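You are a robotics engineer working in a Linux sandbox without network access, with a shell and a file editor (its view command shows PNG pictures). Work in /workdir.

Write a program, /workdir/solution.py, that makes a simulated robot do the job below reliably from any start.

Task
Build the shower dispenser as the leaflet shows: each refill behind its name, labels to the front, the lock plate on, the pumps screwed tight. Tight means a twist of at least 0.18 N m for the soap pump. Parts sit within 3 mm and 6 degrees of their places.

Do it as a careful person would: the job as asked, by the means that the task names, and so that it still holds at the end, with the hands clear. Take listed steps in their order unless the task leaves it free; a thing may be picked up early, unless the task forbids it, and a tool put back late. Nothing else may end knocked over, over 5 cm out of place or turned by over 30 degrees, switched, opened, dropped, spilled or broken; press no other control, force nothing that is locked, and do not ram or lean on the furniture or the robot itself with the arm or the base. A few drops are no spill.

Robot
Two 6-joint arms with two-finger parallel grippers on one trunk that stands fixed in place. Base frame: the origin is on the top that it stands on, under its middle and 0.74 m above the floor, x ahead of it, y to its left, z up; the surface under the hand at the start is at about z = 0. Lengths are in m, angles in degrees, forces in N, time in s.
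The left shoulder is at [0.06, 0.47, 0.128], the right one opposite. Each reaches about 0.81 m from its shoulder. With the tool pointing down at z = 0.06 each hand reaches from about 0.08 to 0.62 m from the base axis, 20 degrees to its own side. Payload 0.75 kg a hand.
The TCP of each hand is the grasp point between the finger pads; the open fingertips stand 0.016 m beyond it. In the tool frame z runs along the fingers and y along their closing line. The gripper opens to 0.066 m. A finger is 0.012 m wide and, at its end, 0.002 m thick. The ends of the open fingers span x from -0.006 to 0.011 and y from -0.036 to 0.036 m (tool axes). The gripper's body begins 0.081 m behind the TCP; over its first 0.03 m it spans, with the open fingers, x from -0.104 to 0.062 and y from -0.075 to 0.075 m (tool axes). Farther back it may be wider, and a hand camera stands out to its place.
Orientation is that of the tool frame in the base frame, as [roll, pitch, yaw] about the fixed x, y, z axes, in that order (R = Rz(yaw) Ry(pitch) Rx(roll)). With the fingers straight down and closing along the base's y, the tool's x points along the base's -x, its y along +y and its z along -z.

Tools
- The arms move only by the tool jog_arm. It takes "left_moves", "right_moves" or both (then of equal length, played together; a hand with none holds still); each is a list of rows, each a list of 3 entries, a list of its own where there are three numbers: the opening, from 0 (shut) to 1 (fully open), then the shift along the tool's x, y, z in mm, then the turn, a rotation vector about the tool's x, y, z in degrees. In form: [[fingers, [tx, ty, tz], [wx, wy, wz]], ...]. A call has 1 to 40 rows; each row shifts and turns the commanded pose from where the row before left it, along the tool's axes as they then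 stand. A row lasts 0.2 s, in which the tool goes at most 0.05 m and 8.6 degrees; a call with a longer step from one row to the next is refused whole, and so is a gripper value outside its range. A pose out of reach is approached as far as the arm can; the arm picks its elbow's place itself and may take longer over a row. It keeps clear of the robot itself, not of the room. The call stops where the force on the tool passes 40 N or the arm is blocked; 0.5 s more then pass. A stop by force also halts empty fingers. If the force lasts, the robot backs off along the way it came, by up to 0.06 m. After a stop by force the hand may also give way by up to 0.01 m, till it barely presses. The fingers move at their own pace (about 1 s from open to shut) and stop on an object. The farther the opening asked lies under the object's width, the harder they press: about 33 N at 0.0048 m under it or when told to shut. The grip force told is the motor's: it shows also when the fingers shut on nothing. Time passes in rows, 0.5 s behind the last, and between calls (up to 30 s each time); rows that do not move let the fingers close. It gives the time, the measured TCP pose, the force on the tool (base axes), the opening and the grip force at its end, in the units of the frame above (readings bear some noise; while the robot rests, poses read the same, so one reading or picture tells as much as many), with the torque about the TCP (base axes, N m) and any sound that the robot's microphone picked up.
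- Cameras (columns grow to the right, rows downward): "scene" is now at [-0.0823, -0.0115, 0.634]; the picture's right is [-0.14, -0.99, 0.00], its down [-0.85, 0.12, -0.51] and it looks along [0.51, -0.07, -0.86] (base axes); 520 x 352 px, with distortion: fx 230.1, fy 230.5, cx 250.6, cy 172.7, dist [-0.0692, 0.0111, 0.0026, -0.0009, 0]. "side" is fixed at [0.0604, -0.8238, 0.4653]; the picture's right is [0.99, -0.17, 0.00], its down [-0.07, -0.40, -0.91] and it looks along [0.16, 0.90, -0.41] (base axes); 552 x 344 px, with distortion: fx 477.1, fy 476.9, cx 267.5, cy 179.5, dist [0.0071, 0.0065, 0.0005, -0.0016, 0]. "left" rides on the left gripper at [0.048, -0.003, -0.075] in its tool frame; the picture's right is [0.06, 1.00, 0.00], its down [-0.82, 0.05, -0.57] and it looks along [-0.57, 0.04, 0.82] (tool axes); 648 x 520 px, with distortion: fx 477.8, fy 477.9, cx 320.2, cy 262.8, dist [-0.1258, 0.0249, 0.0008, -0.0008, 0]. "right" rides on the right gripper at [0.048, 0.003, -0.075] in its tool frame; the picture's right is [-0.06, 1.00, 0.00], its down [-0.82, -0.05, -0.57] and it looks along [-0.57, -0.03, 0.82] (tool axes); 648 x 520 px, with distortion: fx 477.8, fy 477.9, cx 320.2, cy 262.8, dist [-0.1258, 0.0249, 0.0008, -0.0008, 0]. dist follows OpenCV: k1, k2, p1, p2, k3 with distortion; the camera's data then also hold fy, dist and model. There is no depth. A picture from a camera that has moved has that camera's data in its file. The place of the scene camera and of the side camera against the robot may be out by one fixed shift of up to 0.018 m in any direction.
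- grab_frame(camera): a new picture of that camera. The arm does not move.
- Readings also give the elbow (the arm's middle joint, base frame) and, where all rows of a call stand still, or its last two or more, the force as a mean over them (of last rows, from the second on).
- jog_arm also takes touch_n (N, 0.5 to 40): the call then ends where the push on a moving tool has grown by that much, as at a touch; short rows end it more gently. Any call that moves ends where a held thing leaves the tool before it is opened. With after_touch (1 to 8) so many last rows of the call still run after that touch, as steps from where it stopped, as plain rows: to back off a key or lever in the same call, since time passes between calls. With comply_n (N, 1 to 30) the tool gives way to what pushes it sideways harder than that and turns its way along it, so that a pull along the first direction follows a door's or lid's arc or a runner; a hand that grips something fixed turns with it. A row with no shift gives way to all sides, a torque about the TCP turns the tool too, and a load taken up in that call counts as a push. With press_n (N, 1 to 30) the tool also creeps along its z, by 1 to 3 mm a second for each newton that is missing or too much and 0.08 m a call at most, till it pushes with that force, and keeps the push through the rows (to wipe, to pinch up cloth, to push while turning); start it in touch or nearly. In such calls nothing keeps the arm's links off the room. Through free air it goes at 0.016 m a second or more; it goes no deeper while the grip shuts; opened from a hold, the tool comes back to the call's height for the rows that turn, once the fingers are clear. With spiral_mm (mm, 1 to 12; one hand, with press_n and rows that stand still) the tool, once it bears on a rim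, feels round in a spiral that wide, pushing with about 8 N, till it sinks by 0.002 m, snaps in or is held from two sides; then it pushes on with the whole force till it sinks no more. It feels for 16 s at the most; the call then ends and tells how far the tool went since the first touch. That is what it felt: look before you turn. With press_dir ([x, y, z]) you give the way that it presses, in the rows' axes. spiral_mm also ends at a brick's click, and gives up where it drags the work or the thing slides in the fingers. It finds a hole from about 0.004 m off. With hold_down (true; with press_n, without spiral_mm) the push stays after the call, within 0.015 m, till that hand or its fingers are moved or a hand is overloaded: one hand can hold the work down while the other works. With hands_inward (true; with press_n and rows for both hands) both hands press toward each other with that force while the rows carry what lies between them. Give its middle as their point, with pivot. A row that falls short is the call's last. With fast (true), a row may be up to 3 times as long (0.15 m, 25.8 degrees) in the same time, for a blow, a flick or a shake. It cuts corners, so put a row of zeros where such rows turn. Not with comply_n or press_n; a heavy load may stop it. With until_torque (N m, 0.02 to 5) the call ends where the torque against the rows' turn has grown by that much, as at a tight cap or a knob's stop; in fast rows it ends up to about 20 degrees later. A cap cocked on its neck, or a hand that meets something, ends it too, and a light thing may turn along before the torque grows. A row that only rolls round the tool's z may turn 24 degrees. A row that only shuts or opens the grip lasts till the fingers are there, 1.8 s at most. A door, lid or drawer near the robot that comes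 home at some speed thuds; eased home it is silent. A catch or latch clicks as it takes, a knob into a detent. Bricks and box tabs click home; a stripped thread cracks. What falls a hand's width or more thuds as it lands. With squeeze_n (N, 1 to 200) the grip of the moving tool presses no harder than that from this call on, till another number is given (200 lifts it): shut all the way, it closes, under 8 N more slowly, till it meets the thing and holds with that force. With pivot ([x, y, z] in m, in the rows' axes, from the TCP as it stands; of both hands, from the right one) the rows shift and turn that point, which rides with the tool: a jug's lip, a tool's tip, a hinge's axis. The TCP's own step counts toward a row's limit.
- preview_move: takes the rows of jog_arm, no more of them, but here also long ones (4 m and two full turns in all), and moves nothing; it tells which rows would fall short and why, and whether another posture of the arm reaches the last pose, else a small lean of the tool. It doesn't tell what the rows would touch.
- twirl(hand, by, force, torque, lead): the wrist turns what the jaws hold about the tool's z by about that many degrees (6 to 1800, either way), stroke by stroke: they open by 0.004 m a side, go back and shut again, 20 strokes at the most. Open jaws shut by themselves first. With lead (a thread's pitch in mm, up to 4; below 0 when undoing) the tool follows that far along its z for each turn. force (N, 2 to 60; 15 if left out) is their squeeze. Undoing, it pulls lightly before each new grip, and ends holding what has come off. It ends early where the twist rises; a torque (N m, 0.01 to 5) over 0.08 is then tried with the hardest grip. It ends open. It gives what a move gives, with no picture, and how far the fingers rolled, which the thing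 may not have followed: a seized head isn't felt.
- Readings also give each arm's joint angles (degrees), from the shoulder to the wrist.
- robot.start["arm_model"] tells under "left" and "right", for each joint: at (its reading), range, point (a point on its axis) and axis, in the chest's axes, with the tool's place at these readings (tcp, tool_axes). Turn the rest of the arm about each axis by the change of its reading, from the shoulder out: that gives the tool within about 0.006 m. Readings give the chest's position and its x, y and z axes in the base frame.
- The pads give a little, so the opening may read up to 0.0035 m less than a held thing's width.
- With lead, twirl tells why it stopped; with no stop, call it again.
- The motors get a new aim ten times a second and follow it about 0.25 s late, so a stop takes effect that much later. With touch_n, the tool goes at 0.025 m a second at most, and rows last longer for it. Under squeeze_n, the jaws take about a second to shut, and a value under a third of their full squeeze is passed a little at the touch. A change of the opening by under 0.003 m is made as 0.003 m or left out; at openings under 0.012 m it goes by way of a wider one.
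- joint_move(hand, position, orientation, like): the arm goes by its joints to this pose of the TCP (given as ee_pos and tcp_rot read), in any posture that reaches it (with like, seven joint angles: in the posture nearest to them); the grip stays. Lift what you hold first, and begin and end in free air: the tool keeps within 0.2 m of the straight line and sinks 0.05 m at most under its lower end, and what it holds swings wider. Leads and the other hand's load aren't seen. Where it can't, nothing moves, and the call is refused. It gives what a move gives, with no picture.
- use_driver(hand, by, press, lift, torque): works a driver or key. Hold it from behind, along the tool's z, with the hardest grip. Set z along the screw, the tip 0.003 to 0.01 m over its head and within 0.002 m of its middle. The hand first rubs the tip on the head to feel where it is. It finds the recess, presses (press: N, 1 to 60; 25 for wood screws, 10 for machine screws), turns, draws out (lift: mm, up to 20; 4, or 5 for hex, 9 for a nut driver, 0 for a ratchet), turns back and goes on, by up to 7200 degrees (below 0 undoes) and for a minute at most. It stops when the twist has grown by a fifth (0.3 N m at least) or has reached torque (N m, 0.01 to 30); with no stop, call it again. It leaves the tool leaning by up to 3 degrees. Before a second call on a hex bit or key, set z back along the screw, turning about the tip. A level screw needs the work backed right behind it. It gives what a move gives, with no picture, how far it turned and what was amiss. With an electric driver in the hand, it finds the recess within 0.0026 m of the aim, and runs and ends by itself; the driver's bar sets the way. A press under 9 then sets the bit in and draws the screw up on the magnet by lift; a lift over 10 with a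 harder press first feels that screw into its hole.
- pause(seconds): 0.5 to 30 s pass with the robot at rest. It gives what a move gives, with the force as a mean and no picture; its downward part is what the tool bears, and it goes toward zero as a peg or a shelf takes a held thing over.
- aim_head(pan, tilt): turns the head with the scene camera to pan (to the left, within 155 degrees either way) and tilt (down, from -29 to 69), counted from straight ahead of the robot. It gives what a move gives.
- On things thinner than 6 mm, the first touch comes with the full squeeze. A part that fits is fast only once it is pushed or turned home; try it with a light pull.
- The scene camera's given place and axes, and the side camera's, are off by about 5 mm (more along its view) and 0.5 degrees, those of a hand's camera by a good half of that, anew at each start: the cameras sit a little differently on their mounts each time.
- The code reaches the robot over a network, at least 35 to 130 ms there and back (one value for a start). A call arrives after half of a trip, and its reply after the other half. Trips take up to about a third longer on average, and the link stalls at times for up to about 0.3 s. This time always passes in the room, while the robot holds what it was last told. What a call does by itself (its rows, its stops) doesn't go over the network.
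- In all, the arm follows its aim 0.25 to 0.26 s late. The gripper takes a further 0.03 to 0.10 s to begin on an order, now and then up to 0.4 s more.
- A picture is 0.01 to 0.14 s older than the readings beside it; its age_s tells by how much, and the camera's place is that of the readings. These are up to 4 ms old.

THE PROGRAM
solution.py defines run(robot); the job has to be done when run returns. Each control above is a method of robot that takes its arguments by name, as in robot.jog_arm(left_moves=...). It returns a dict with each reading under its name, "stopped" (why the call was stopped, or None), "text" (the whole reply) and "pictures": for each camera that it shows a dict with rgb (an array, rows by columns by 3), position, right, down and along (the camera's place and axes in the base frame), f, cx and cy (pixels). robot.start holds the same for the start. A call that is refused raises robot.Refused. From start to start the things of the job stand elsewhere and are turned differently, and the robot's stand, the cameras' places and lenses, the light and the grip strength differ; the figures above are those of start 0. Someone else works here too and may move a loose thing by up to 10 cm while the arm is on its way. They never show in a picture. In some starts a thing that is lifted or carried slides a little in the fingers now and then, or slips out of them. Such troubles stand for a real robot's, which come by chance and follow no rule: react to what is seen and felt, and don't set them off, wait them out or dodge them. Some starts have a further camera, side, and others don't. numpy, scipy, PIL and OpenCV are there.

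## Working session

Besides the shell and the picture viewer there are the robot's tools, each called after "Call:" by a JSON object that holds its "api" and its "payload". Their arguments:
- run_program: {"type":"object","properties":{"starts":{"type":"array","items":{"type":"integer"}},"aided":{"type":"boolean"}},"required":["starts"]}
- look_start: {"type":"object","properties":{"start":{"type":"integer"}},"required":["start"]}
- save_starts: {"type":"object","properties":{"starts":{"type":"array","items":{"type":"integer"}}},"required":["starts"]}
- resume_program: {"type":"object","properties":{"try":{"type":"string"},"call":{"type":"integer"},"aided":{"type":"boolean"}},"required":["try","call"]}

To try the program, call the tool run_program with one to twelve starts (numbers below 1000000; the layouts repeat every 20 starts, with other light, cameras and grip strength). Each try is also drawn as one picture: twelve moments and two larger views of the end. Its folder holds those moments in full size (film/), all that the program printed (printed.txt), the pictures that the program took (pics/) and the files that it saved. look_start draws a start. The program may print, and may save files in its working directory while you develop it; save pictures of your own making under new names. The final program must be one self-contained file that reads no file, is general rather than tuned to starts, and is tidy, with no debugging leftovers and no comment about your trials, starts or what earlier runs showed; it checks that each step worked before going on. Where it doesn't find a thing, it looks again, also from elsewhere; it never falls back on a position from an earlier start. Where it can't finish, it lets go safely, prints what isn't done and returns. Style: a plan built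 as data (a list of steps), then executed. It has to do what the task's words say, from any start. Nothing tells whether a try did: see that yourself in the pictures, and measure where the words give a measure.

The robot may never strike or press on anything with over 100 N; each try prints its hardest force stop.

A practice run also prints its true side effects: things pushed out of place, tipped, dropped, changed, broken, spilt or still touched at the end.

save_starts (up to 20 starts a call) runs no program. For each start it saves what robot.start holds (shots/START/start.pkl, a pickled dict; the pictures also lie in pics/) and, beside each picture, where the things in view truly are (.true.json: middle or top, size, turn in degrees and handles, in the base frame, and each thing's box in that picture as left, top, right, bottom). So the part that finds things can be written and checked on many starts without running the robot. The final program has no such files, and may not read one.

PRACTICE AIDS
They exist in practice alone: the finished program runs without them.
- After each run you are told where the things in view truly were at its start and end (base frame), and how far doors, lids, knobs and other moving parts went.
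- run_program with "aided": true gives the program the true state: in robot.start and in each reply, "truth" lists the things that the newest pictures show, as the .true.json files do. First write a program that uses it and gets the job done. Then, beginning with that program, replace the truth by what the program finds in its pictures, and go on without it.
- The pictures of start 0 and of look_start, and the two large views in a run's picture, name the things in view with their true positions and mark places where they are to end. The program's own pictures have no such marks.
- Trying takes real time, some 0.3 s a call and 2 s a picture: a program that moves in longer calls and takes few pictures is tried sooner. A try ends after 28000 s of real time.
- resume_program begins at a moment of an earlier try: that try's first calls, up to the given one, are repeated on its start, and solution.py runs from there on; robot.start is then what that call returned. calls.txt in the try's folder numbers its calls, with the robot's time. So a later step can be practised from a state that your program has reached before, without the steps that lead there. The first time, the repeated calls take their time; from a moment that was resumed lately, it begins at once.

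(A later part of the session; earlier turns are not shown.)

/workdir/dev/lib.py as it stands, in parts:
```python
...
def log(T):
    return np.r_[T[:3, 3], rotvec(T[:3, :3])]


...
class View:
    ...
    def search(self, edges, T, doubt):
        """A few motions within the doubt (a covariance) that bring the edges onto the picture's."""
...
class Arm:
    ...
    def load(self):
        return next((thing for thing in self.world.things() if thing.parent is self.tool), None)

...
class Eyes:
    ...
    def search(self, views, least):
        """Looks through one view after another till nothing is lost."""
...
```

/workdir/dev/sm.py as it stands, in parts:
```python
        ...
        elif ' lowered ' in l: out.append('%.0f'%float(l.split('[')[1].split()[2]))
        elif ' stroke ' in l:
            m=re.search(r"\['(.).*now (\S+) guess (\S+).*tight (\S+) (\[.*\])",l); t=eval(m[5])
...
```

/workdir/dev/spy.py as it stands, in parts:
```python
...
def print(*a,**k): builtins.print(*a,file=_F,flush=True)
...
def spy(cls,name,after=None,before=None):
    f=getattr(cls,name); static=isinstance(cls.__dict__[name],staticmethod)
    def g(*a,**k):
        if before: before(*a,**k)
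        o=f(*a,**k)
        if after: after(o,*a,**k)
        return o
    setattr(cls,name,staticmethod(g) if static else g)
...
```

Call:
{"api": "run_program", "payload": {"starts": [369,185,175,223,313,225], "aided": true}}

```text
start 369: the program ran to its end; ended at 971 s after 555 calls; force stops 0; side effects: none; picture: runs/041_start369/film.png
truly, at the start (base frame, m): dispenser holder middle [0.32, 0.032, 0.07], turned 83.0 degrees; shampoo refill middle [0.406, 0.222, 0.06], turned 94.0 degrees; conditioner refill middle [0.354, 0.33, 0.06], turned -119.0 degrees; body wash refill middle [0.296, 0.237, 0.06], turned -70.0 degrees; lock plate middle [0.14, 0.061, 0.019], turned -79.0 degrees; soap pump middle [0.158, -0.247, 0.07], turned 2.0 degrees; soap pump middle [0.222, -0.245, 0.07], turned 2.0 degrees; soap pump middle [0.288, -0.243, 0.07], turned 2.0 degrees; pump stand middle [0.222, -0.237, 0.037], turned -88.0 degrees; plate rest middle [0.14, 0.061, 0.008], turned -79.0 degrees; leaflet middle [0.59, 0.115, 0.133], turned -85.0 degrees
truly, at the end (base frame, m): dispenser holder middle [0.308, -0.029, 0.07], turned 84.0 degrees; shampoo refill middle [0.299, -0.108, 0.074], turned 83.0 degrees; conditioner refill middle [0.308, -0.03, 0.074], turned 83.0 degrees; body wash refill middle [0.317, 0.05, 0.074], turned 82.0 degrees; lock plate middle [0.308, -0.03, 0.117], turned 84.0 degrees; soap pump middle [0.324, 0.05, 0.104], turned 88.0 degrees; soap pump middle [0.306, -0.109, 0.104], turned 85.0 degrees; soap pump middle [0.315, -0.03, 0.104], turned 85.0 degrees; pump stand middle [0.221, -0.239, 0.037], turned -88.0 degrees; leaflet middle [0.59, 0.115, 0.133], turned -85.0 degrees
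The dispenser is built. END calls 556 cpu 202

start 185: the program ran to its end; ended at 1039 s after 566 calls; force stops 0; side effects: none; picture: runs/041_start185/film.png
truly, at the start (base frame, m): dispenser holder middle [0.24, 0.003, 0.07], turned 72.0 degrees; shampoo refill middle [0.216, 0.25, 0.06], turned 0.0 degrees; conditioner refill middle [0.215, 0.331, 0.06], turned -75.0 degrees; body wash refill middle [0.014, 0.17, 0.06], turned -100.0 degrees; lock plate middle [0.101, 0.018, 0.019], turned -93.0 degrees; soap pump middle [0.08, -0.233, 0.07], turned 6.0 degrees; soap pump middle [0.143, -0.226, 0.07], turned 6.0 degrees; soap pump middle [0.209, -0.219, 0.07], turned 6.0 degrees; leaflet middle [0.467, 0.048, 0.133], turned -93.0 degrees; pump stand middle [0.143, -0.218, 0.037], turned -84.0 degrees; plate rest middle [0.101, 0.018, 0.008], turned -93.0 degrees
truly, at the end (base frame, m): dispenser holder middle [0.24, 0.003, 0.07], turned 72.0 degrees; shampoo refill middle [0.215, -0.073, 0.074], turned 70.0 degrees; conditioner refill middle [0.24, 0.003, 0.074], turned 70.0 degrees; body wash refill middle [0.265, 0.079, 0.074], turned 71.0 degrees; lock plate middle [0.241, 0.003, 0.117], turned -108.0 degrees; soap pump middle [0.272, 0.077, 0.104], turned 72.0 degrees; soap pump middle [0.222, -0.075, 0.104], turned 72.0 degrees; soap pump middle [0.247, 0.001, 0.104], turned 71.0 degrees; pump stand middle [0.143, -0.22, 0.037], turned -84.0 degrees; leaflet middle [0.467, 0.048, 0.133], turned -93.0 degrees
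The dispenser is built. END calls 567 cpu 207

start 175: the program ran to its end; ended at 1084 s after 615 calls; force stops 0; side effects: none; picture: runs/041_start175/film.png
truly, at the start (base frame, m): dispenser holder middle [0.289, 0.044, 0.07], turned 87.0 degrees; shampoo refill middle [0.333, 0.27, 0.06], turned -84.0 degrees; conditioner refill middle [0.325, 0.349, 0.06], turned -22.0 degrees; body wash refill middle [0.133, 0.232, 0.06], turned -66.0 degrees; lock plate middle [0.159, -0.037, 0.019], turned -105.0 degrees; soap pump middle [0.165, -0.291, 0.07], turned 17.0 degrees; soap pump middle [0.227, -0.272, 0.07], turned 17.0 degrees; soap pump middle [0.354, -0.354, 0.013], turned 144.0 degrees; pump stand middle [0.225, -0.263, 0.037], turned -73.0 degrees; plate rest middle [0.159, -0.037, 0.008], turned -105.0 degrees; leaflet middle [0.551, 0.099, 0.133], turned -96.0 degrees
truly, at the end (base frame, m): dispenser holder middle [0.289, 0.044, 0.07], turned 87.0 degrees; shampoo refill middle [0.285, -0.036, 0.074], turned 86.0 degrees; conditioner refill middle [0.289, 0.044, 0.074], turned 86.0 degrees; body wash refill middle [0.293, 0.124, 0.074], turned 86.0 degrees; lock plate middle [0.289, 0.043, 0.117], turned -93.0 degrees; soap pump middle [0.299, 0.123, 0.104], turned 83.0 degrees; soap pump middle [0.296, 0.043, 0.104], turned 86.0 degrees; soap pump middle [0.292, -0.036, 0.104], turned 88.0 degrees; pump stand middle [0.225, -0.264, 0.037], turned -73.0 degrees; leaflet middle [0.551, 0.099, 0.133], turned -96.0 degrees
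The dispenser is built. END calls 616 cpu 199

start 223: the program ran to its end; ended at 1092 s after 661 calls; force stops 0; side effects: none; picture: runs/041_start223/film.png
truly, at the start (base frame, m): dispenser holder middle [0.385, -0.108, 0.07], turned -85.0 degrees; shampoo refill middle [0.338, 0.151, 0.06], turned 82.0 degrees; conditioner refill middle [0.239, 0.338, 0.06], turned 25.0 degrees; body wash refill middle [0.249, 0.128, 0.06], turned -58.0 degrees; lock plate middle [0.198, -0.072, 0.019], turned -62.0 degrees; soap pump middle [0.191, -0.347, 0.07], turned 7.0 degrees; soap pump middle [0.255, -0.34, 0.07], turned 7.0 degrees; soap pump middle [0.321, -0.332, 0.07], turned 7.0 degrees; plate rest middle [0.198, -0.072, 0.008], turned -62.0 degrees; pump stand middle [0.255, -0.331, 0.037], turned -83.0 degrees; leaflet middle [0.573, -0.096, 0.133], turned -84.0 degrees
truly, at the end (base frame, m): dispenser holder middle [0.385, -0.108, 0.07], turned -85.0 degrees; shampoo refill middle [0.379, -0.028, 0.074], turned -87.0 degrees; conditioner refill middle [0.385, -0.107, 0.074], turned -85.0 degrees; body wash refill middle [0.392, -0.187, 0.074], turned -87.0 degrees; lock plate middle [0.386, -0.108, 0.117], turned 95.0 degrees; soap pump middle [0.385, -0.188, 0.104], turned -85.0 degrees; soap pump middle [0.378, -0.106, 0.104], turned -99.0 degrees; soap pump middle [0.372, -0.029, 0.104], turned -84.0 degrees; pump stand middle [0.254, -0.332, 0.037], turned -83.0 degrees; leaflet middle [0.573, -0.096, 0.133], turned -84.0 degrees; plate rest middle [0.198, -0.072, 0.008], turned -62.0 degrees
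The dispenser is built. END calls 662 cpu 191

start 313: the program ran to its end; ended at 1045 s after 641 calls; force stops 0; side effects: none; picture: runs/041_start313/film.png
truly, at the start (base frame, m): dispenser holder middle [0.404, -0.056, 0.07], turned 82.0 degrees; shampoo refill middle [0.462, 0.152, 0.06], turned -147.0 degrees; conditioner refill middle [0.374, 0.221, 0.06], turned -8.0 degrees; body wash refill middle [0.239, 0.174, 0.06], turned -70.0 degrees; lock plate middle [0.221, -0.03, 0.019], turned -90.0 degrees; soap pump middle [0.201, -0.28, 0.07], turned -37.0 degrees; soap pump middle [0.252, -0.319, 0.07], turned -37.0 degrees; soap pump middle [0.305, -0.358, 0.07], turned -37.0 degrees; pump stand middle [0.258, -0.313, 0.037], turned -127.0 degrees; plate rest middle [0.221, -0.03, 0.008], turned -90.0 degrees; leaflet middle [0.612, 0.061, 0.133], turned -89.0 degrees
truly, at the end (base frame, m): dispenser holder middle [0.404, -0.056, 0.07], turned 82.0 degrees; shampoo refill middle [0.393, -0.135, 0.074], turned 80.0 degrees; conditioner refill middle [0.404, -0.056, 0.074], turned 80.0 degrees; body wash refill middle [0.415, 0.024, 0.074], turned 80.0 degrees; lock plate middle [0.404, -0.055, 0.117], turned 82.0 degrees; soap pump middle [0.422, 0.022, 0.104], turned 80.0 degrees; soap pump middle [0.41, -0.057, 0.104], turned 82.0 degrees; soap pump middle [0.399, -0.136, 0.104], turned 81.0 degrees; pump stand middle [0.256, -0.314, 0.037], turned -126.0 degrees
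The dispenser is built. END calls 642 cpu 166

start 225: the program ran to its end; ended at 1012 s after 582 calls; force stops 0; side effects: none; picture: runs/041_start225/film.png
truly, at the start (base frame, m): dispenser holder middle [0.24, 0.003, 0.07], turned 72.0 degrees; shampoo refill middle [0.216, 0.25, 0.06], turned 0.0 degrees; conditioner refill middle [0.215, 0.331, 0.06], turned -75.0 degrees; body wash refill middle [0.014, 0.17, 0.06], turned -100.0 degrees; lock plate middle [0.101, 0.018, 0.019], turned -93.0 degrees; soap pump middle [0.08, -0.233, 0.07], turned 6.0 degrees; soap pump middle [0.143, -0.226, 0.07], turned 6.0 degrees; soap pump middle [0.209, -0.219, 0.07], turned 6.0 degrees; leaflet middle [0.467, 0.048, 0.133], turned -93.0 degrees; pump stand middle [0.143, -0.218, 0.037], turned -84.0 degrees; plate rest middle [0.101, 0.018, 0.008], turned -93.0 degrees
truly, at the end (base frame, m): dispenser holder middle [0.271, 0.045, 0.07], turned 71.0 degrees; shampoo refill middle [0.245, -0.031, 0.074], turned 71.0 degrees; conditioner refill middle [0.271, 0.045, 0.074], turned 70.0 degrees; body wash refill middle [0.296, 0.121, 0.074], turned 70.0 degrees; lock plate middle [0.27, 0.045, 0.117], turned -108.0 degrees; soap pump middle [0.302, 0.119, 0.104], turned 72.0 degrees; soap pump middle [0.277, 0.043, 0.104], turned 72.0 degrees; soap pump middle [0.251, -0.033, 0.104], turned 72.0 degrees; pump stand middle [0.142, -0.221, 0.037], turned -84.0 degrees; leaflet middle [0.467, 0.048, 0.133], turned -93.0 degrees
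The dispenser is built. END calls 583 cpu 198
```

```bash
cd /workdir; python dev/sm.py 041 | cut -c1-700; for s in 369 225; do grep -n -v "detect" runs/041_start$s/spy.txt | sed -n 3,34p | cut -c1-150; done
```

```text
== 041_start175

#49 sham-l10 >hold v0.5 -0 
#85 cond-l0 >hold !# 97 jog_arm STOP stopped in row 5 (left hand): the held thing left the tool; the commanded pose is now the me! !put the conditioner behind its name: the conditioner slipped out of the fingers! D:conditioner 0.93 D:conditioner+ 0.93 
#110 cond-l60 >hold !#127 SLID conditioner [-0.   11.18  4.4 ] 2! v0.4 21 P -1 
#166 body-l10 >hold v0.6 21 P !#211 SLID body wash [-0.01  0.21  6.19] 1! 22 P -0 
#254 lock-r10 >hold v0.8 P -1 
#291 pump-r40 >body v1.7 2 !#337   started 27! l357 l611 l697 l728(0.06..0.56,max0.56)T 
#397 pump-r20 >cond v1.0 0 !#447   started 30! l259 l581 l699 l727(0.10..0.51,max0.51)T 
#509 pump-r50 >sham v0.8 1 !#549   started 7! r323 r645 r699 r727(0.07..0.42,max0.42)T !#610   REVIEW sham 0.3 sd 0.7 True! !#612   REVIEW body 0.0 sd 0.8 True! !#614   REVIEW cond -0.4 sd 0.7 True! !The body wash pump is screwed on by 728 degrees, with 0.46 N m.! !The conditioner pump is screwed on by 727 degrees, with 0.37 N m.! !The shampoo pump is screwed on by 727 degrees, with 0.33 N m.! !The dispenser is built.! !END calls 616 cpu 199!
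low: 
== 041_start185

#50 sham-l10 >hold v0.5 2 
#93 cond-l10 >hold v0.5 0 
#125 body-l0 !#139 SLID body wash [-2.43  0.02 19.96] 0! >hold !# 142 jog_arm STOP stopped in row 9 (left hand): the held thing left the tool; the commanded pose is now the m! !# 142 heard: thud! !put the body wash behind its name: the body wash slipped out of the fingers! D:body wash 0.81 D:body wash+ 0.65 
#149 body-l50 >None -0 
#175 body-l10 >hold !#190 SLID body wash [ 0.19 -0.02  6.02] 1! v2.1 P 0 
#218 lock-l30 >hold !#238 SLID lock plate [-0.06 -0.05  4.03] 2! v2.1 P 2 
#257 pump-r30 >body v1.5 1 !#306   started 30! l350 l597 l700 l727(0.09..0.52,max0.52)T 
#364 pump-r10 >cond !#383 SLID pump [-0.04  0.14  0.16] 5! v0.7 1 !#406   started 30! l351 r659 r700 r728(0.09..0.55,max0.55)T 
#466 pump-r0 >sham v0.5 1 !#503   started 31! r300 r622 r700 r728(0.06..0.53,max0.53)T !#561   REVIEW sham -0.2 sd 0.6 True! !#563   REVIEW body -0.4 sd 0.6 True! !#565   REVIEW cond -0.9 sd 0.5 True! !The body wash pump is screwed on by 727 degrees, with 0.38 N m.! !The conditioner pump is screwed on by 728 degrees, with 0.42 N m.! !The shampoo pump is screwed on by 728 degrees, with 0.43 N m.! !The dispenser is built.! !END calls 567 cpu 207!
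low: 
== 041_start223
13:#7 t=11 cpu=38 STEP see the left fingers
14:#8 t=11 cpu=38 STEP look over the pumps
15:#10   see lock  0.81 holde 0.80 pump 0.78 *pump  0.84{0.6 -5.6 0.0 0.3 t0/0} pump 0.91 pump 0.75
16:#12   see holde 0.79 pump 0.81 pump 0.76 pump 0.91 *pump  0.80{0.6 -3.2 0.1 0.1 t0/0}
17:#12 t=51 cpu=45 STEP look over the holder
18:#16   see *holde 0.86{-1.1 -0.8 0.1 0.6 t0/0} shamp 0.86 body  0.86 condi 0.79
19:#18   see *holde 0.83{-1.2 -0.1 0.2 0.6 t0/0} shamp 0.89 body  0.90 condi 0.87
20:#18 t=60 cpu=47 STEP look over the holder
21:#23   see *holde 0.57{8.6 67.9 0.2 -0.2 t0/0}
22:#25   see *holde 0.64{8.3 68.3 0.2 -0.1 t0/0}
23:#25 t=74 cpu=48 STEP read the names
24:#27   see *holde 0.58{8.6 69.0 0.2 -0.2 t0/0} lock  0.39
25:#27 t=80 cpu=49 STEP see that nothing was moved meanwhile
27:see that nothing was moved meanwhile: the holder has been moved
28:FAILED see that nothing was moved meanwhile
29:#32 t=89 cpu=55 STEP clear the hands
31:#33 t=89 cpu=62 STEP see the right fingers
32:#35   see pump 0.76 pump 0.76 pump 0.75
40:#36 t=103 cpu=83 STEP see the left fingers
41:#37 t=103 cpu=83 STEP look over the pumps
42:#39   see pump 0.86 pump 0.75 body  0.64 holde 0.88 *pump  0.79{-0.0 0.6 0.1 0.6 t0/0} pump 0.82
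43:#41   see holde 0.86 pump 0.79 pump 0.86 pump 0.77 *pump  0.82{0.6 2.7 0.1 0.6 t0/0} body  0.65
44:#41 t=132 cpu=88 STEP look over the holder
45:#43   see *holde 0.84{-2.7 1.7 0.2 0.0 t0/0} shamp 0.86 body  0.61 condi 0.78 lock  0.78
46:#45   see *holde 0.83{-3.4 0.2 0.2 0.0 t0/0} shamp 0.84 body  0.80 condi 0.80 lock  0.80
47:#45 t=137 cpu=89 STEP look over the holder
48:#50   see *holde 0.88{-3.7 0.5 0.3 -0.0 t0/0} pump 0.83 pump 0.88 pump  0.47 lock  0.97
49:#52   see *holde 0.78{-3.6 0.7 0.3 -0.0 t0/0} pump  0.47 pump 0.91 pump 0.85
50:#52 t=154 cpu=93 STEP read the names
51:#54   see *holde 0.66{-3.2 0.5 0.2 -0.1 t0/0} pump 0.66 pump  0.50 pump 0.73 lock  0.86 pump 0.66
52:#54 t=157 cpu=94 STEP see that nothing was moved meanwhile
53:#58 t=166 cpu=94 STEP find the shampoo label
13:#9 t=13 cpu=41 STEP see the left fingers
14:#10 t=13 cpu=41 STEP look over the pumps
15:#12   see holde 0.90 *pump  0.92{-5.1 1.6 0.1 1.2 t0/0} pump 0.86 pump 0.93 pump 0.76
16:#14   see holde 0.87 *pump  0.95{-6.2 1.5 0.1 1.0 t0/0} lock  0.82 pump 0.93 pump 0.66 pump 0.96
17:#14 t=54 cpu=46 STEP look over the holder
18:#16   see *holde 0.79{-8.2 2.1 -0.0 -0.0 t0/0} shamp 0.86 condi 0.83 lock  0.86
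19:#18   see *holde 0.18{-39.3 -39.5 -0.1 1.0 t0/0} shamp 0.86 lock  0.87
20:look over the holder: the holder is not where it was
21:FAILED look over the holder
22:#23 t=70 cpu=47 STEP clear the hands
24:#24 t=70 cpu=53 STEP see the right fingers
25:#26   see pump 0.78 pump 0.74 pump 0.76
33:#27 t=77 cpu=80 STEP see the left fingers
34:#28 t=77 cpu=80 STEP look over the pumps
35:#30   see holde 0.79 pump 0.74 pump 0.83 *pump  0.93{-6.7 -0.6 0.0 1.0 t0/0} pump 0.79
36:#32   see lock  0.67 holde 0.81 pump 0.74 *pump  0.90{-6.4 1.5 0.1 0.8 t0/0} pump 0.75 pump 0.84
37:#32 t=112 cpu=84 STEP look over the holder
38:#34   see *holde 0.80{-7.4 1.7 0.1 0.5 t0/0} shamp 0.89 condi 0.84 lock  0.73
39:#36   see *holde 0.87{-7.6 1.6 0.1 0.5 t0/0} shamp 0.88 condi 0.71
40:#36 t=117 cpu=85 STEP look over the holder
41:#41   see *holde 0.86{-4.2 1.0 0.1 0.3 t0/0}
42:#43   see *holde 0.90{-4.0 1.0 0.1 0.3 t0/0}
43:#43 t=133 cpu=86 STEP read the names
44:#49   see *holde 0.65{-3.6 1.4 0.0 0.3 t0/0} lock  0.87 shamp 0.80 body  0.77
45:#49 t=148 cpu=87 STEP see that nothing was moved meanwhile
46:#53 t=156 cpu=87 STEP find the shampoo label
47:#55   see *shamp 0.84{-3.0 2.3 -0.1 -0.0 t0/0} holde 0.88 condi 0.84 lock  0.82
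48:#55 t=162 cpu=87 STEP find the body wash label
49:#57   see *body  0.86{-3.7 2.9 -0.0 -1.1 t0/0} lock  0.72 shamp 0.94
50:#63   see *body  0.83{-3.0 3.1 -0.0 -1.0 t0/0}
51:#63 t=181 cpu=89 STEP find the conditioner label
52:#67   see *condi 0.79{-0.9 2.4 -0.1 -0.3 t0/0} shamp 0.86Traceback (most recent call last):
  File "/workdir/dev/sm.py", line 16, in <module>
    m=re.search(r"\['(.).*now (\S+) guess (\S+).*tight (\S+) (\[.*\])",l); t=eval(m[5])
                                                                                  ~^^^
TypeError: 'NoneType' object is not subscriptable
```

```bash
cd /workdir; sed -i "s/elif ' stroke ' in l:/elif ' stroke [' in l:/" dev/sm.py; python dev/sm.py 041 | sed -n '/start223/,$p' | cut -c1-1500
```

```text
== 041_start223

#44 body-r30 >hold v0.8 P 1 
#90 cond-l0 >None 0 
#119 cond-l40 >hold !#134 SLID conditioner [-0.15 -0.17 -9.47] 1! v2.6 P 33 !#154 SLID conditioner [0.21 0.09 9.36] 1! !put the conditioner behind its name: the conditioner doesn't go in! >None 1 
#177 cond-l40 >hold v2.1 P 1 
#213 sham-l20 >hold v1.0 P 23 P 1 
#285 lock-r0 >hold v1.7 P -1 !#323 SLID lock plate [-0.11  0.04 -0.73] 6! 
#326 pump-r20 >sham v1.2 2 !#363   started 30! r330 r652 r700 r728(0.06..0.43,max0.43)T 
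#419 pump-r0 >cond v0.5 1 !#456   started 29! r338 r666 r699 r743(0.07..0.50,max0.50) !#509   UNSCREW from 743! !#517   undo stroke -27 -> 743 guess 716! !screw the conditioner pump tight: the pump can't be undone! !#522   UNSCREW from 743! !#533   undo stroke -27 -> 742 guess 715! !screw the conditioner pump tight: the pump can't be undone! r743(0.57..0.59,max0.79)T 
#553 pump-r10 >body v0.6 1 !#593   started 30! r345 r675 r700 r729(0.07..0.40,max0.40)T !#656   REVIEW sham -0.6 sd 0.6 True! !#658   REVIEW body 0.1 sd 0.7 True! !#660   REVIEW cond 0.3 sd 0.5 True! !The shampoo pump is screwed on by 728 degrees, with 0.32 N m.! !The conditioner pump is screwed on by 743 degrees, with 0.67 N m.! !The body wash pump is screwed on by 729 degrees, with 0.33 N m.! !The dispenser is built.! !END calls 662 cpu 191!
low: 
== 041_start225
!look over the holder: the holder is not where it was! !FAILED look over the holder! D:holder 0.89 D:leaflet 0.95 D:holder 0.89 D:pump stand 0.89 D:shampoo 0.82 D:body wash 0.78 D:conditioner 0.83 D:lock plate 0.84 
#71 sham-l0 >hold v0.4 1 
#111 cond-l10 >hold v0.5 23 P 23 P 0 
#180 body-l0 >hold v0.9 P 0 
#222 lock-l30 >hold v1.3 P 1 
#261 pump-r40 >body !#281 SLID pump [0.11 0.14 2.69] 5! v1.4 2 !#304   started 30! l352 l590 l700 l728(0.09..0.46,max0.46)T 
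#367 pump-r20 >cond v1.3 1 !#408   started 30! l359 r659 r699 r728(0.07..0.40,max0.40)T 
#471 pump-r0 >sham v0.6 1 !#515   started 30! r300 r621 r701 r727(0.06..0.51,max0.51)T !#577   REVIEW sham -0.3 sd 0.6 True! !#579   REVIEW body -0.2 sd 0.8 True! !#581   REVIEW cond -0.4 sd 0.7 True! !The body wash pump is screwed on by 728 degrees, with 0.33 N m.! !The conditioner pump is screwed on by 728 degrees, with 0.31 N m.! !The shampoo pump is screwed on by 727 degrees, with 0.42 N m.! !The dispenser is built.! !END calls 583 cpu 198!
low: #18holde0.18 #147holde0.35 #157holde0.45 #166holde0.40 #177holde0.44
== 041_start313

#51 sham-l0 >None 1 
#80 sham-l50 >hold !#96 SLID shampoo [-0.22 -0.04  2.78] 0! v2.6 P -0 
#123 cond-l30 >hold v1.2 P 2 
#164 body-l10 >hold v1.0 P 0 
#216 lock-r10 >hold !#232 SLID lock plate [-0.01 -0.17  2.86] 1! v2.0 P -2 
#252 pump-r30 >body v1.2 3 !#294   started 30! l181 l316 l482 l534 l684 l699 l729(0.09..0.44,max0.44) l732(0.44..0.44,max0.65)T 
#422 pump-r20 >cond v1.3 0 !#459   started 30! r329 r650 r700 r727(0.09..0.49,max0.49)T 
#537 pump-r0 >sham !#554 SLID pump [ 0.1  -0.08 -0.14] 6! v0.8 -0 !#578   started 30! r337 r658 r701 r728(0.09..0.55,max0.55)T !#636   REVIEW sham 0.2 sd 0.6 True! !#638   REVIEW body -1.0 sd 0.6 True! !#640   REVIEW cond -0.1 sd 0.5 True! !The body wash pump is screwed on by 732 degrees, with 0.47 N m.! !The conditioner pump is screwed on by 727 degrees, with 0.37 N m.! !The shampoo pump is screwed on by 728 degrees, with 0.44 N m.! !The dispenser is built.! !END calls 642 cpu 166!
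low: 
== 041_start369
D:holder 0.88 !see that nothing was moved meanwhile: the holder has been moved! !FAILED see that nothing was moved meanwhile! D:holder 0.88 D:leaflet 0.92 D:holder 0.88 D:pump stand 0.85 D:shampoo 0.78 D:body wash 0.77 D:conditioner 0.82 D:lock plate 0.84 
#73 sham-l30 >hold !#91 SLID shampoo [ 0.05 -0.25  5.13] 1! v0.8 P 22 P 3 
#140 cond-l10 >hold !#158 SLID conditioner [-0.11  0.98 12.27] 3! v0.6 -0 
#172 body-l0 >hold !#191 SLID body wash [-0.04  0.19  6.64] 1! v2.0 P -0 
#223 lock-l10 >hold v1.2 P -1 
#257 pump-r30 >body v1.1 2 !#297 SLID pump [ 0.01 -0.29  0.03] 6! !#301   started 30! l263 l592 l699 l729(0.09..0.52,max0.52)T 
#362 pump-r10 >cond v0.9 1 !#401   started 30! r322 r643 r701 r726(0.10..0.45,max0.45)T 
#456 pump-r0 !#467 SLID pump [0.21 0.28 0.55] 6! >sham v0.6 1 !#493   started 30! r322 r643 r700 r726(0.10..0.52,max0.52)T !#550   REVIEW sham 0.1 sd 0.5 True! !#552   REVIEW body -0.3 sd 0.7 True! !#554   REVIEW cond -0.1 sd 0.6 True! !The body wash pump is screwed on by 729 degrees, with 0.40 N m.! !The conditioner pump is screwed on by 726 degrees, with 0.34 N m.! !The shampoo pump is screwed on by 726 degrees, with 0.39 N m.! !The dispenser is built.! !END calls 556 cpu 202!
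low: 
```

```bash
cd /workdir; grep -h "stroke \[" runs/041_start223/spy.txt | grep -v "\[\]$" | cut -c1-260; echo; cat > tmp/l23.py <<'E'
import glob,re,numpy as np
rows=[]
for f in sorted(glob.glob('runs/03[789]*/spy.txt')+glob.glob('runs/041*/spy.txt')):
    prev=None
    for l in open(f):
        m=re.search(r"stroke \['(.).*now (\S+) guess (\S+).*tight (\S+) (\[.*\])",l)
        if m:
            t=np.array(eval(m[5])); now=float(m[2])
            if len(t)>8 and prev and 685<prev<712:
                drag=np.percentile(t,25); left=728-prev; step=(left+18)/(int((left+18)/2.5)+1)
                a=lambda th: next(((i+1)*step-left for i in range(len(t)) if (t[i:]-drag>th).all()),np.nan)
                rows.append((now,a(.04),a(.08),a(.18),len(t)*step-left,t.max()-drag,f.split('/')[1]))
            prev=now
R=np.array([r[:6] for r in rows]); ok=abs(R[:,0]-728)<6
print(len(R),ok.sum())
for k,n in enumerate(['end','rise .04','rise .08','rise .18','stopped','max']): print(n,np.nanpercentile(R[ok,k],[0,2,10,50,90,98,100]).round(2),np.isnan(R[ok,k]).sum())
for r,o in zip(rows,ok):
    if not o: print(np.round(r[:6],2),r[6])
E
python tmp/l23.py
```

```text
#419   stroke ['right'] now 728 guess 728 z 33.4 tight True [0.13, 0.12, 0.06, 0.1, 0.13, 0.11, 0.11, 0.14, 0.1, 0.11, 0.28, 0.43]
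#509   stroke ['right'] now 743 guess 728 z 33.3 tight False [0.07, 0.12, 0.13, 0.18, 0.09, 0.11, 0.14, 0.13, 0.14, 0.15, 0.21, 0.5]
#553   stroke ['right'] now 743 guess 743 z 33.2 tight True [0.67, 0.79, 0.73, 0.68, 0.57, 0.59]
#651   stroke ['right'] now 729 guess 728 z 33.3 tight True [0.1, 0.1, 0.07, 0.07, 0.09, 0.08, 0.08, 0.13, 0.17, 0.2, 0.21, 0.4]

114 106
end [726. 726. 727. 728. 730. 731. 731.] 0
rise .04 [-13.85 -10.28  -6.66  -3.68  -1.37   0.85   3.47] 0
rise .08 [-8.05 -6.21 -3.79 -1.37  0.77  1.05  3.47] 0
rise .18 [-1.79 -1.79 -1.37  0.68  1.42  3.47 10.58] 0
stopped [-1.37 -1.17  0.68  1.05  5.76  8.1  13.05] 0
max [0.22 0.3  0.31 0.36 0.43 0.51 0.54] 0
[7.410e+02 3.160e+00 3.160e+00 3.160e+00 1.305e+01 2.800e-01] 037_start312
[ 7.40e+02 -8.63e+00       nan       nan  8.32e+00  2.70e-01] 037_start318
[ 7.42e+02 -4.26e+00       nan       nan  8.11e+00  2.40e-01] 037_start318
[7.05e+02      nan      nan      nan 5.63e+00 1.90e-01] 037_start319
[7.380e+02 1.058e+01 1.058e+01 1.058e+01 1.058e+01 2.200e-01] 037_start328
[7.13e+02 5.89e+00      nan      nan 1.80e+01 1.40e-01] 038_start348
[6.99e+02      nan      nan      nan 8.32e+00 1.90e-01] 039_start362
[ 7.43e+02 -1.79e+00 -1.79e+00  6.80e-01  6.80e-01  3.80e-01] 041_start223
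```

```bash
cd /workdir; export OMP_NUM_THREADS=1; cat tmp/l15.py; cat > tmp/l24.py <<'E'
import sys,pickle,numpy as np
L=pickle.load(open('runs/%s/log.pkl'%sys.argv[1],'rb')); a,b=int(sys.argv[2]),int(sys.argv[3]); side=sys.argv[4]
for i in range(a,b):
    n,k,o=L[i]
    ps=sorted([t for t in (o.get('truth') or []) if t['name']=='soap pump' and t['centre'][2]>.09],key=lambda t:t['centre'][1])
    s=''
    if n=='jog_arm':
        rows=k.get(side+'_moves') or [[-1,[0]*3,[0]*3]]
        s='rows %2d g%.2f roll %6.1f yaw %6.1f z %.1f op %.1f ff %4.1f F %s Tz %.2f'%(len(rows),rows[0][0],sum(r[2][2] for r in rows),o[side+'_tcp_rot'][2],o[side+'_ee_pos'][2]*1e3,o[side+'_opening']*1e3,o[side+'_finger_force'],o[side+'_ft_force'],o[side+'_ft_torque'][2])
    print(i,n[:4],s,[(t['yaw'],round(t['centre'][2]*1e3,1)) for t in ps],o.get('stopped') or '',o.get('sound') or '')
E
python tmp/l24.py 041_start223 488 553 right | cut -c1-190
```

```text
exec(open('/workdir/dev/replay.py').read())
run,name,a,b=sys.argv[1],sys.argv[2],*map(float,sys.argv[3:5])
L=pickle.load(open(f'/workdir/runs/{run}/log.pkl','rb')); prev=None
for i,(n,k,o) in enumerate([x[:3] for x in L]):
    if not a<=i<=b: continue
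    cur=[(t['centre'],t['yaw'],t['tilt']) for t in o.get('truth',[]) if name in t['name']]
    if cur and cur!=prev:
        side='left' if 'left_moves' in k else 'right'
        print(i,n[:4],side[0],cur,o.get(side+'_ee_pos'),o.get(side+'_ft_force'),o.get(side+'_opening'))
        prev=cur
488 jog_ rows  6 g0.74 roll    0.1 yaw -149.0 z 190.5 op 48.8 ff  0.0 F [-6.0, -7.4, -4.7] Tz 0.09 [(-55.0, 104.0), (-84.0, 104.0)]  
489 grab  [(-55.0, 104.0), (-84.0, 104.0)]  
490 jog_ rows  4 g0.74 roll  -17.4 yaw -132.6 z 194.4 op 48.8 ff  0.1 F [-6.8, -8.7, -4.0] Tz -0.08 [(-55.0, 104.0), (-84.0, 104.0)]  
491 grab  [(-55.0, 104.0), (-84.0, 104.0)]  
492 jog_ rows  6 g0.74 roll   -0.3 yaw -132.3 z 143.5 op 48.8 ff  0.0 F [1.3, 0.6, 2.3] Tz -0.05 [(-55.0, 104.0), (-84.0, 104.0)]  
493 jog_ rows  2 g0.74 roll    0.5 yaw -132.1 z 141.3 op 48.8 ff  0.0 F [-1.1, -1.1, 1.8] Tz -0.01 [(-55.0, 104.0), (-84.0, 104.0)]  
494 jog_ rows  2 g0.00 roll    0.0 yaw -132.1 z 140.7 op 29.1 ff 33.1 F [-3.3, -2.3, 1.6] Tz -0.03 [(-55.0, 104.0), (-84.0, 104.0)]  
495 jog_ rows  2 g0.00 roll    2.9 yaw -134.4 z 140.7 op 29.1 ff 32.6 F [4.3, 6.2, 8.3] Tz 0.07 [(-58.0, 104.0), (-84.0, 104.0)]  
496 jog_ rows  2 g0.00 roll    2.5 yaw -137.0 z 140.7 op 29.1 ff 32.8 F [5.8, 6.2, 8.7] Tz 0.12 [(-60.0, 104.0), (-84.0, 104.0)]  
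497 jog_ rows  2 g0.00 roll    2.4 yaw -139.8 z 140.7 op 29.1 ff 33.3 F [-3.8, -3.7, -0.4] Tz 0.13 [(-63.0, 104.0), (-84.0, 104.0)]  
498 jog_ rows  2 g0.00 roll    2.5 yaw -142.0 z 140.7 op 29.1 ff 32.9 F [-3.9, -3.3, 0.6] Tz 0.18 [(-65.0, 104.0), (-84.0, 104.0)]  
499 jog_ rows  2 g0.00 roll    2.5 yaw -144.2 z 140.6 op 29.1 ff 33.3 F [2.2, 3.3, 6.1] Tz 0.09 [(-67.0, 104.0), (-84.0, 104.0)]  
500 jog_ rows  2 g0.00 roll    2.5 yaw -146.8 z 140.6 op 29.1 ff 33.4 F [-1.0, -1.2, 2.6] Tz 0.11 [(-70.0, 104.0), (-84.0, 104.0)]  
501 jog_ rows  2 g0.00 roll    2.5 yaw -149.5 z 140.6 op 29.1 ff 33.0 F [-0.6, -0.9, 2.2] Tz 0.14 [(-73.0, 104.0), (-84.0, 104.0)]  
502 jog_ rows  2 g0.00 roll    2.5 yaw -152.0 z 140.6 op 29.1 ff 32.6 F [-4.3, -3.6, 0.8] Tz 0.13 [(-75.0, 104.0), (-84.0, 104.0)]  
503 jog_ rows  2 g0.00 roll    2.5 yaw -154.5 z 140.6 op 29.1 ff 33.1 F [4.6, 5.4, 7.4] Tz 0.13 [(-78.0, 104.0), (-84.0, 104.0)]  
504 jog_ rows  2 g0.00 roll    2.5 yaw -157.0 z 140.6 op 29.1 ff 33.6 F [1.8, 1.5, 5.3] Tz 0.15 [(-80.0, 104.0), (-84.0, 104.0)]  
505 jog_ rows  2 g0.00 roll    2.5 yaw -159.2 z 140.7 op 29.8 ff 33.5 F [0.6, -1.4, 3.6] Tz 0.21 [(-99.0, 104.0), (-84.0, 104.0)]  
506 jog_ rows  2 g0.00 roll    2.5 yaw -161.1 z 140.6 op 29.8 ff 33.1 F [3.1, 5.2, 5.7] Tz 0.49 [(-99.0, 104.0), (-84.0, 104.0)]  
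507 jog_ rows  2 g0.74 roll    0.0 yaw -162.1 z 138.5 op 48.8 ff  0.0 F [2.6, 4.0, 1.8] Tz 0.11 [(-99.0, 104.0), (-84.0, 104.0)]  
508 jog_ rows  6 g0.74 roll    0.2 yaw -162.4 z 182.9 op 48.8 ff  0.0 F [-5.0, -5.1, -3.7] Tz 0.12 [(-99.0, 104.0), (-84.0, 104.0)]  
509 grab  [(-99.0, 104.0), (-84.0, 104.0)]  
510 jog_ rows  8 g0.74 roll   45.1 yaw  152.8 z 194.4 op 48.8 ff  0.0 F [-2.9, -1.6, -4.2] Tz 0.06 [(-99.0, 104.0), (-84.0, 104.0)]  
511 grab  [(-99.0, 104.0), (-84.0, 104.0)]  
512 jog_ rows  6 g0.74 roll   -0.2 yaw  152.7 z 142.5 op 48.8 ff  0.1 F [-0.1, -0.5, 3.1] Tz -0.02 [(-99.0, 104.0), (-84.0, 104.0)]  
513 jog_ rows  2 g0.00 roll    0.0 yaw  152.7 z 142.2 op 29.1 ff 33.1 F [1.1, 1.4, 3.9] Tz 0.01 [(-99.0, 104.0), (-84.0, 104.0)]  
514 jog_ rows  5 g0.00 roll  -28.7 yaw -180.0 z 141.9 op 29.3 ff 33.3 F [-6.7, -8.8, -3.6] Tz -0.27 [(-99.0, 104.0), (-84.0, 104.0)]  
515 jog_ rows  2 g0.74 roll    0.0 yaw -179.4 z 142.4 op 49.2 ff  0.0 F [-6.2, -8.2, -2.5] Tz -0.06 [(-99.0, 104.0), (-84.0, 104.0)]  
516 jog_ rows  6 g0.74 roll    0.2 yaw -179.2 z 191.9 op 49.2 ff  0.1 F [-8.4, -8.5, -3.9] Tz -0.06 [(-99.0, 104.0), (-84.0, 104.0)]  
517 grab  [(-99.0, 104.0), (-84.0, 104.0)]  
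518 jog_ rows  5 g0.74 roll    0.1 yaw -179.3 z 232.1 op 49.2 ff  0.1 F [-8.9, -10.6, -6.4] Tz 0.00 [(-99.0, 104.0), (-84.0, 104.0)]  
519 jog_ rows  3 g0.74 roll    0.2 yaw -179.5 z 281.1 op 49.2 ff  0.0 F [-8.9, -9.6, -7.8] Tz -0.07 [(-99.0, 104.0), (-84.0, 104.0)]  
520 jog_ rows 16 g0.74 roll  -11.7 yaw -167.4 z 280.5 op 49.2 ff  0.0 F [6.2, 2.5, 3.1] Tz -0.07 [(-99.0, 104.0), (-84.0, 104.0)]  
521 jog_ rows  2 g0.74 roll    0.2 yaw -167.9 z 278.5 op 49.2 ff  0.0 F [-4.9, -3.0, -4.9] Tz 0.09 [(-99.0, 104.0), (-84.0, 104.0)]  
522 grab  [(-99.0, 104.0), (-84.0, 104.0)]  
523 jog_ rows 16 g0.74 roll   39.3 yaw  153.0 z 276.3 op 49.2 ff  0.1 F [-8.7, -10.2, -7.3] Tz 0.10 [(-99.0, 104.0), (-84.0, 104.0)]  
524 jog_ rows  5 g0.74 roll   -0.4 yaw  153.1 z 188.0 op 49.2 ff  0.0 F [8.8, 10.9, 3.2] Tz -0.06 [(-99.0, 104.0), (-84.0, 104.0)]  
525 grab  [(-99.0, 104.0), (-84.0, 104.0)]  
526 jog_ rows  2 g0.74 roll   -0.7 yaw  153.6 z 190.1 op 49.2 ff  0.1 F [0.4, 0.4, -4.1] Tz -0.09 [(-99.0, 104.0), (-84.0, 104.0)]  
527 jog_ rows  5 g0.74 roll    0.2 yaw  153.7 z 147.4 op 49.2 ff  0.1 F [1.4, 2.2, 2.2] Tz -0.11 [(-99.0, 104.0), (-84.0, 104.0)]  
528 jog_ rows  2 g0.74 roll   -0.6 yaw  153.8 z 141.3 op 49.2 ff  0.0 F [-2.6, -3.1, 0.1] Tz -0.08 [(-99.0, 104.0), (-84.0, 104.0)]  
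529 jog_ rows  2 g0.00 roll    0.0 yaw  153.8 z 141.3 op 29.1 ff 33.2 F [-3.0, -3.1, -0.9] Tz -0.10 [(-99.0, 104.0), (-84.0, 104.0)]  
530 jog_ rows  5 g0.00 roll  -28.0 yaw -179.0 z 141.7 op 29.3 ff 33.3 F [-4.6, -5.1, -2.9] Tz -0.41 [(-99.0, 104.0), (-84.0, 104.0)]  
531 jog_ rows  2 g0.74 roll    0.0 yaw -178.0 z 141.8 op 49.2 ff  0.1 F [-2.8, -4.2, -2.8] Tz -0.09 [(-99.0, 104.0), (-84.0, 104.0)]  
532 jog_ rows  6 g0.74 roll    0.2 yaw -178.1 z 192.2 op 49.2 ff  0.0 F [-6.7, -8.6, -4.2] Tz 0.08 [(-99.0, 104.0), (-84.0, 104.0)]  
533 grab  [(-99.0, 104.0), (-84.0, 104.0)]  
534 jog_ rows  5 g0.74 roll    0.2 yaw -178.3 z 233.1 op 49.2 ff  0.1 F [-7.5, -10.2, -6.7] Tz 0.00 [(-99.0, 104.0), (-84.0, 104.0)]  
535 jog_ rows  3 g0.74 roll    0.2 yaw -178.4 z 280.9 op 49.2 ff  0.1 F [-9.3, -11.5, -7.3] Tz -0.03 [(-99.0, 104.0), (-84.0, 104.0)]  
536 jog_ rows 16 g0.74 roll  -10.7 yaw -167.6 z 281.8 op 49.2 ff  0.1 F [4.9, 3.0, 3.6] Tz -0.09 [(-99.0, 104.0), (-84.0, 104.0)]  
537 jog_ rows  2 g0.74 roll   -0.7 yaw -167.2 z 278.5 op 49.2 ff  0.1 F [-4.2, -0.9, -4.8] Tz -0.04 [(-99.0, 104.0), (-84.0, 104.0)]  
538 grab  [(-99.0, 104.0), (-84.0, 104.0)]  
539 jog_ rows 16 g0.74 roll   10.1 yaw -176.5 z 275.8 op 49.2 ff  0.1 F [-8.9, -11.2, -8.2] Tz 0.13 [(-99.0, 104.0), (-84.0, 104.0)]  
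540 jog_ rows  5 g0.74 roll    0.3 yaw -177.2 z 190.4 op 49.2 ff  0.1 F [7.6, 9.7, 3.4] Tz -0.06 [(-99.0, 104.0), (-84.0, 104.0)]  
541 grab  [(-99.0, 104.0), (-84.0, 104.0)]  
542 jog_ rows  2 g0.74 roll   -0.9 yaw -176.7 z 190.7 op 49.2 ff  0.1 F [6.6, 7.6, 2.6] Tz -0.06 [(-99.0, 104.0), (-84.0, 104.0)]  
543 jog_ rows  6 g0.74 roll    0.2 yaw -176.5 z 143.6 op 49.2 ff  0.1 F [6.5, 9.4, 1.5] Tz -0.09 [(-99.0, 104.0), (-84.0, 104.0)]  
544 jog_ rows  2 g0.00 roll    0.0 yaw -176.5 z 142.4 op 29.1 ff 33.3 F [3.2, 4.7, -0.2] Tz -0.04 [(-99.0, 104.0), (-84.0, 104.0)]  
545 jog_ rows  2 g0.00 roll    3.0 yaw -178.0 z 142.4 op 29.1 ff 32.9 F [4.4, 4.9, -0.4] Tz 0.66 [(-99.0, 104.0), (-84.0, 104.0)]  
546 jog_ rows  2 g0.00 roll    2.4 yaw -179.9 z 142.4 op 29.3 ff 32.9 F [0.2, -2.0, -1.0] Tz 0.79 [(-99.0, 104.0), (-84.0, 104.0)]  
547 jog_ rows  2 g0.00 roll    2.4 yaw  177.8 z 142.5 op 29.4 ff 33.3 F [0.5, -1.7, -1.5] Tz 0.73 [(-99.0, 104.0), (-84.0, 104.0)]  
548 jog_ rows  2 g0.00 roll    2.4 yaw  175.3 z 142.5 op 29.5 ff 32.7 F [0.0, -2.2, -1.6] Tz 0.68 [(-99.0, 104.0), (-84.0, 104.0)]  
549 jog_ rows  2 g0.00 roll    2.3 yaw  172.7 z 142.4 op 29.7 ff 32.5 F [10.2, 10.0, 2.7] Tz 0.55 [(-99.0, 104.0), (-84.0, 104.0)]  
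550 jog_ rows  2 g0.00 roll    2.4 yaw  170.1 z 142.3 op 29.8 ff 33.2 F [7.7, 8.6, 0.6] Tz 0.57 [(-99.0, 104.0), (-84.0, 104.0)]  
551 jog_ rows  2 g0.74 roll    0.0 yaw  169.1 z 142.1 op 48.8 ff  0.0 F [6.0, 8.1, 1.9] Tz 0.09 [(-99.0, 104.0), (-84.0, 104.0)]  
552 jog_ rows  6 g0.74 roll    0.2 yaw  168.8 z 188.9 op 48.8 ff  0.1 F [-5.1, -4.7, -4.4] Tz 0.09 [(-99.0, 104.0), (-84.0, 104.0)]  
```

```bash
cd /workdir; python dev/sm.py 038 | grep -E "^==|[lr]7[34][3-9]|[lr]74|REVIEW [a-z]+ +-?[0-9]{2}" | cut -c1-520 | grep -B1 -v "^==" | head -30
```

```text
== 038_start335
#414 pump-r50 >sham v0.6 1 !#451   started 7! r323 r643 r700 r728(0.03..0.51,max0.51)T !#512   REVIEW sham -0.1 sd 0.6 True! !#514   REVIEW body -0.3 sd 0.7 True! !#516   REVIEW cond 17.4 sd 0.5 False! l745(0.44..0.52,max0.62) l745(0.42..0.42,max0.77)T !#553   REVIEW sham -0.5 sd 0.6 True! !#555   REVIEW body -0.3 sd 0.5 True! !#557   REVIEW cond -0.0 sd 0.5 True! !The body wash pump is screwed on by 729 degrees, with 0.39 N m.! !The conditioner pump is screwed on by 745 degrees, with 0.68 N m.! !The shampoo pump i
--
== 038_start338
#415 pump-r0 >body v0.6 1 !#457   started 30! r352 r674 r699 r728(0.12..0.50,max0.50)T !#521   REVIEW sham 0.5 sd 0.7 True! !#523   REVIEW body -0.6 sd 0.5 True! !#525   REVIEW cond 17.2 sd 0.6 False! r745(0.57..0.57,max0.76) r745(0.50..0.50,max0.62)T !#562   REVIEW sham 0.5 sd 0.7 True! !#564   REVIEW body 0.1 sd 0.7 True! !#566   REVIEW cond 0.3 sd 0.6 True! !The shampoo pump is screwed on by 729 degrees, with 0.37 N m.! !The conditioner pump is screwed on by 745 degrees, with 0.49 N m.! !The body wash pump is sc
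--
== 038_start348
#221 pump-l50 >sham v2.5 P 0 !#271   started 30! l352 l614 l700 l713(0.10..0.17,max0.26) l728(0.09..0.42,max0.42) l708(0.08..0.14,max0.40) l726(0.07..0.32,max0.32) l745(0.22..0.22,max0.35) l745(0.37..0.37,max0.53) l745(0.38..0.41,max0.51)T 
```

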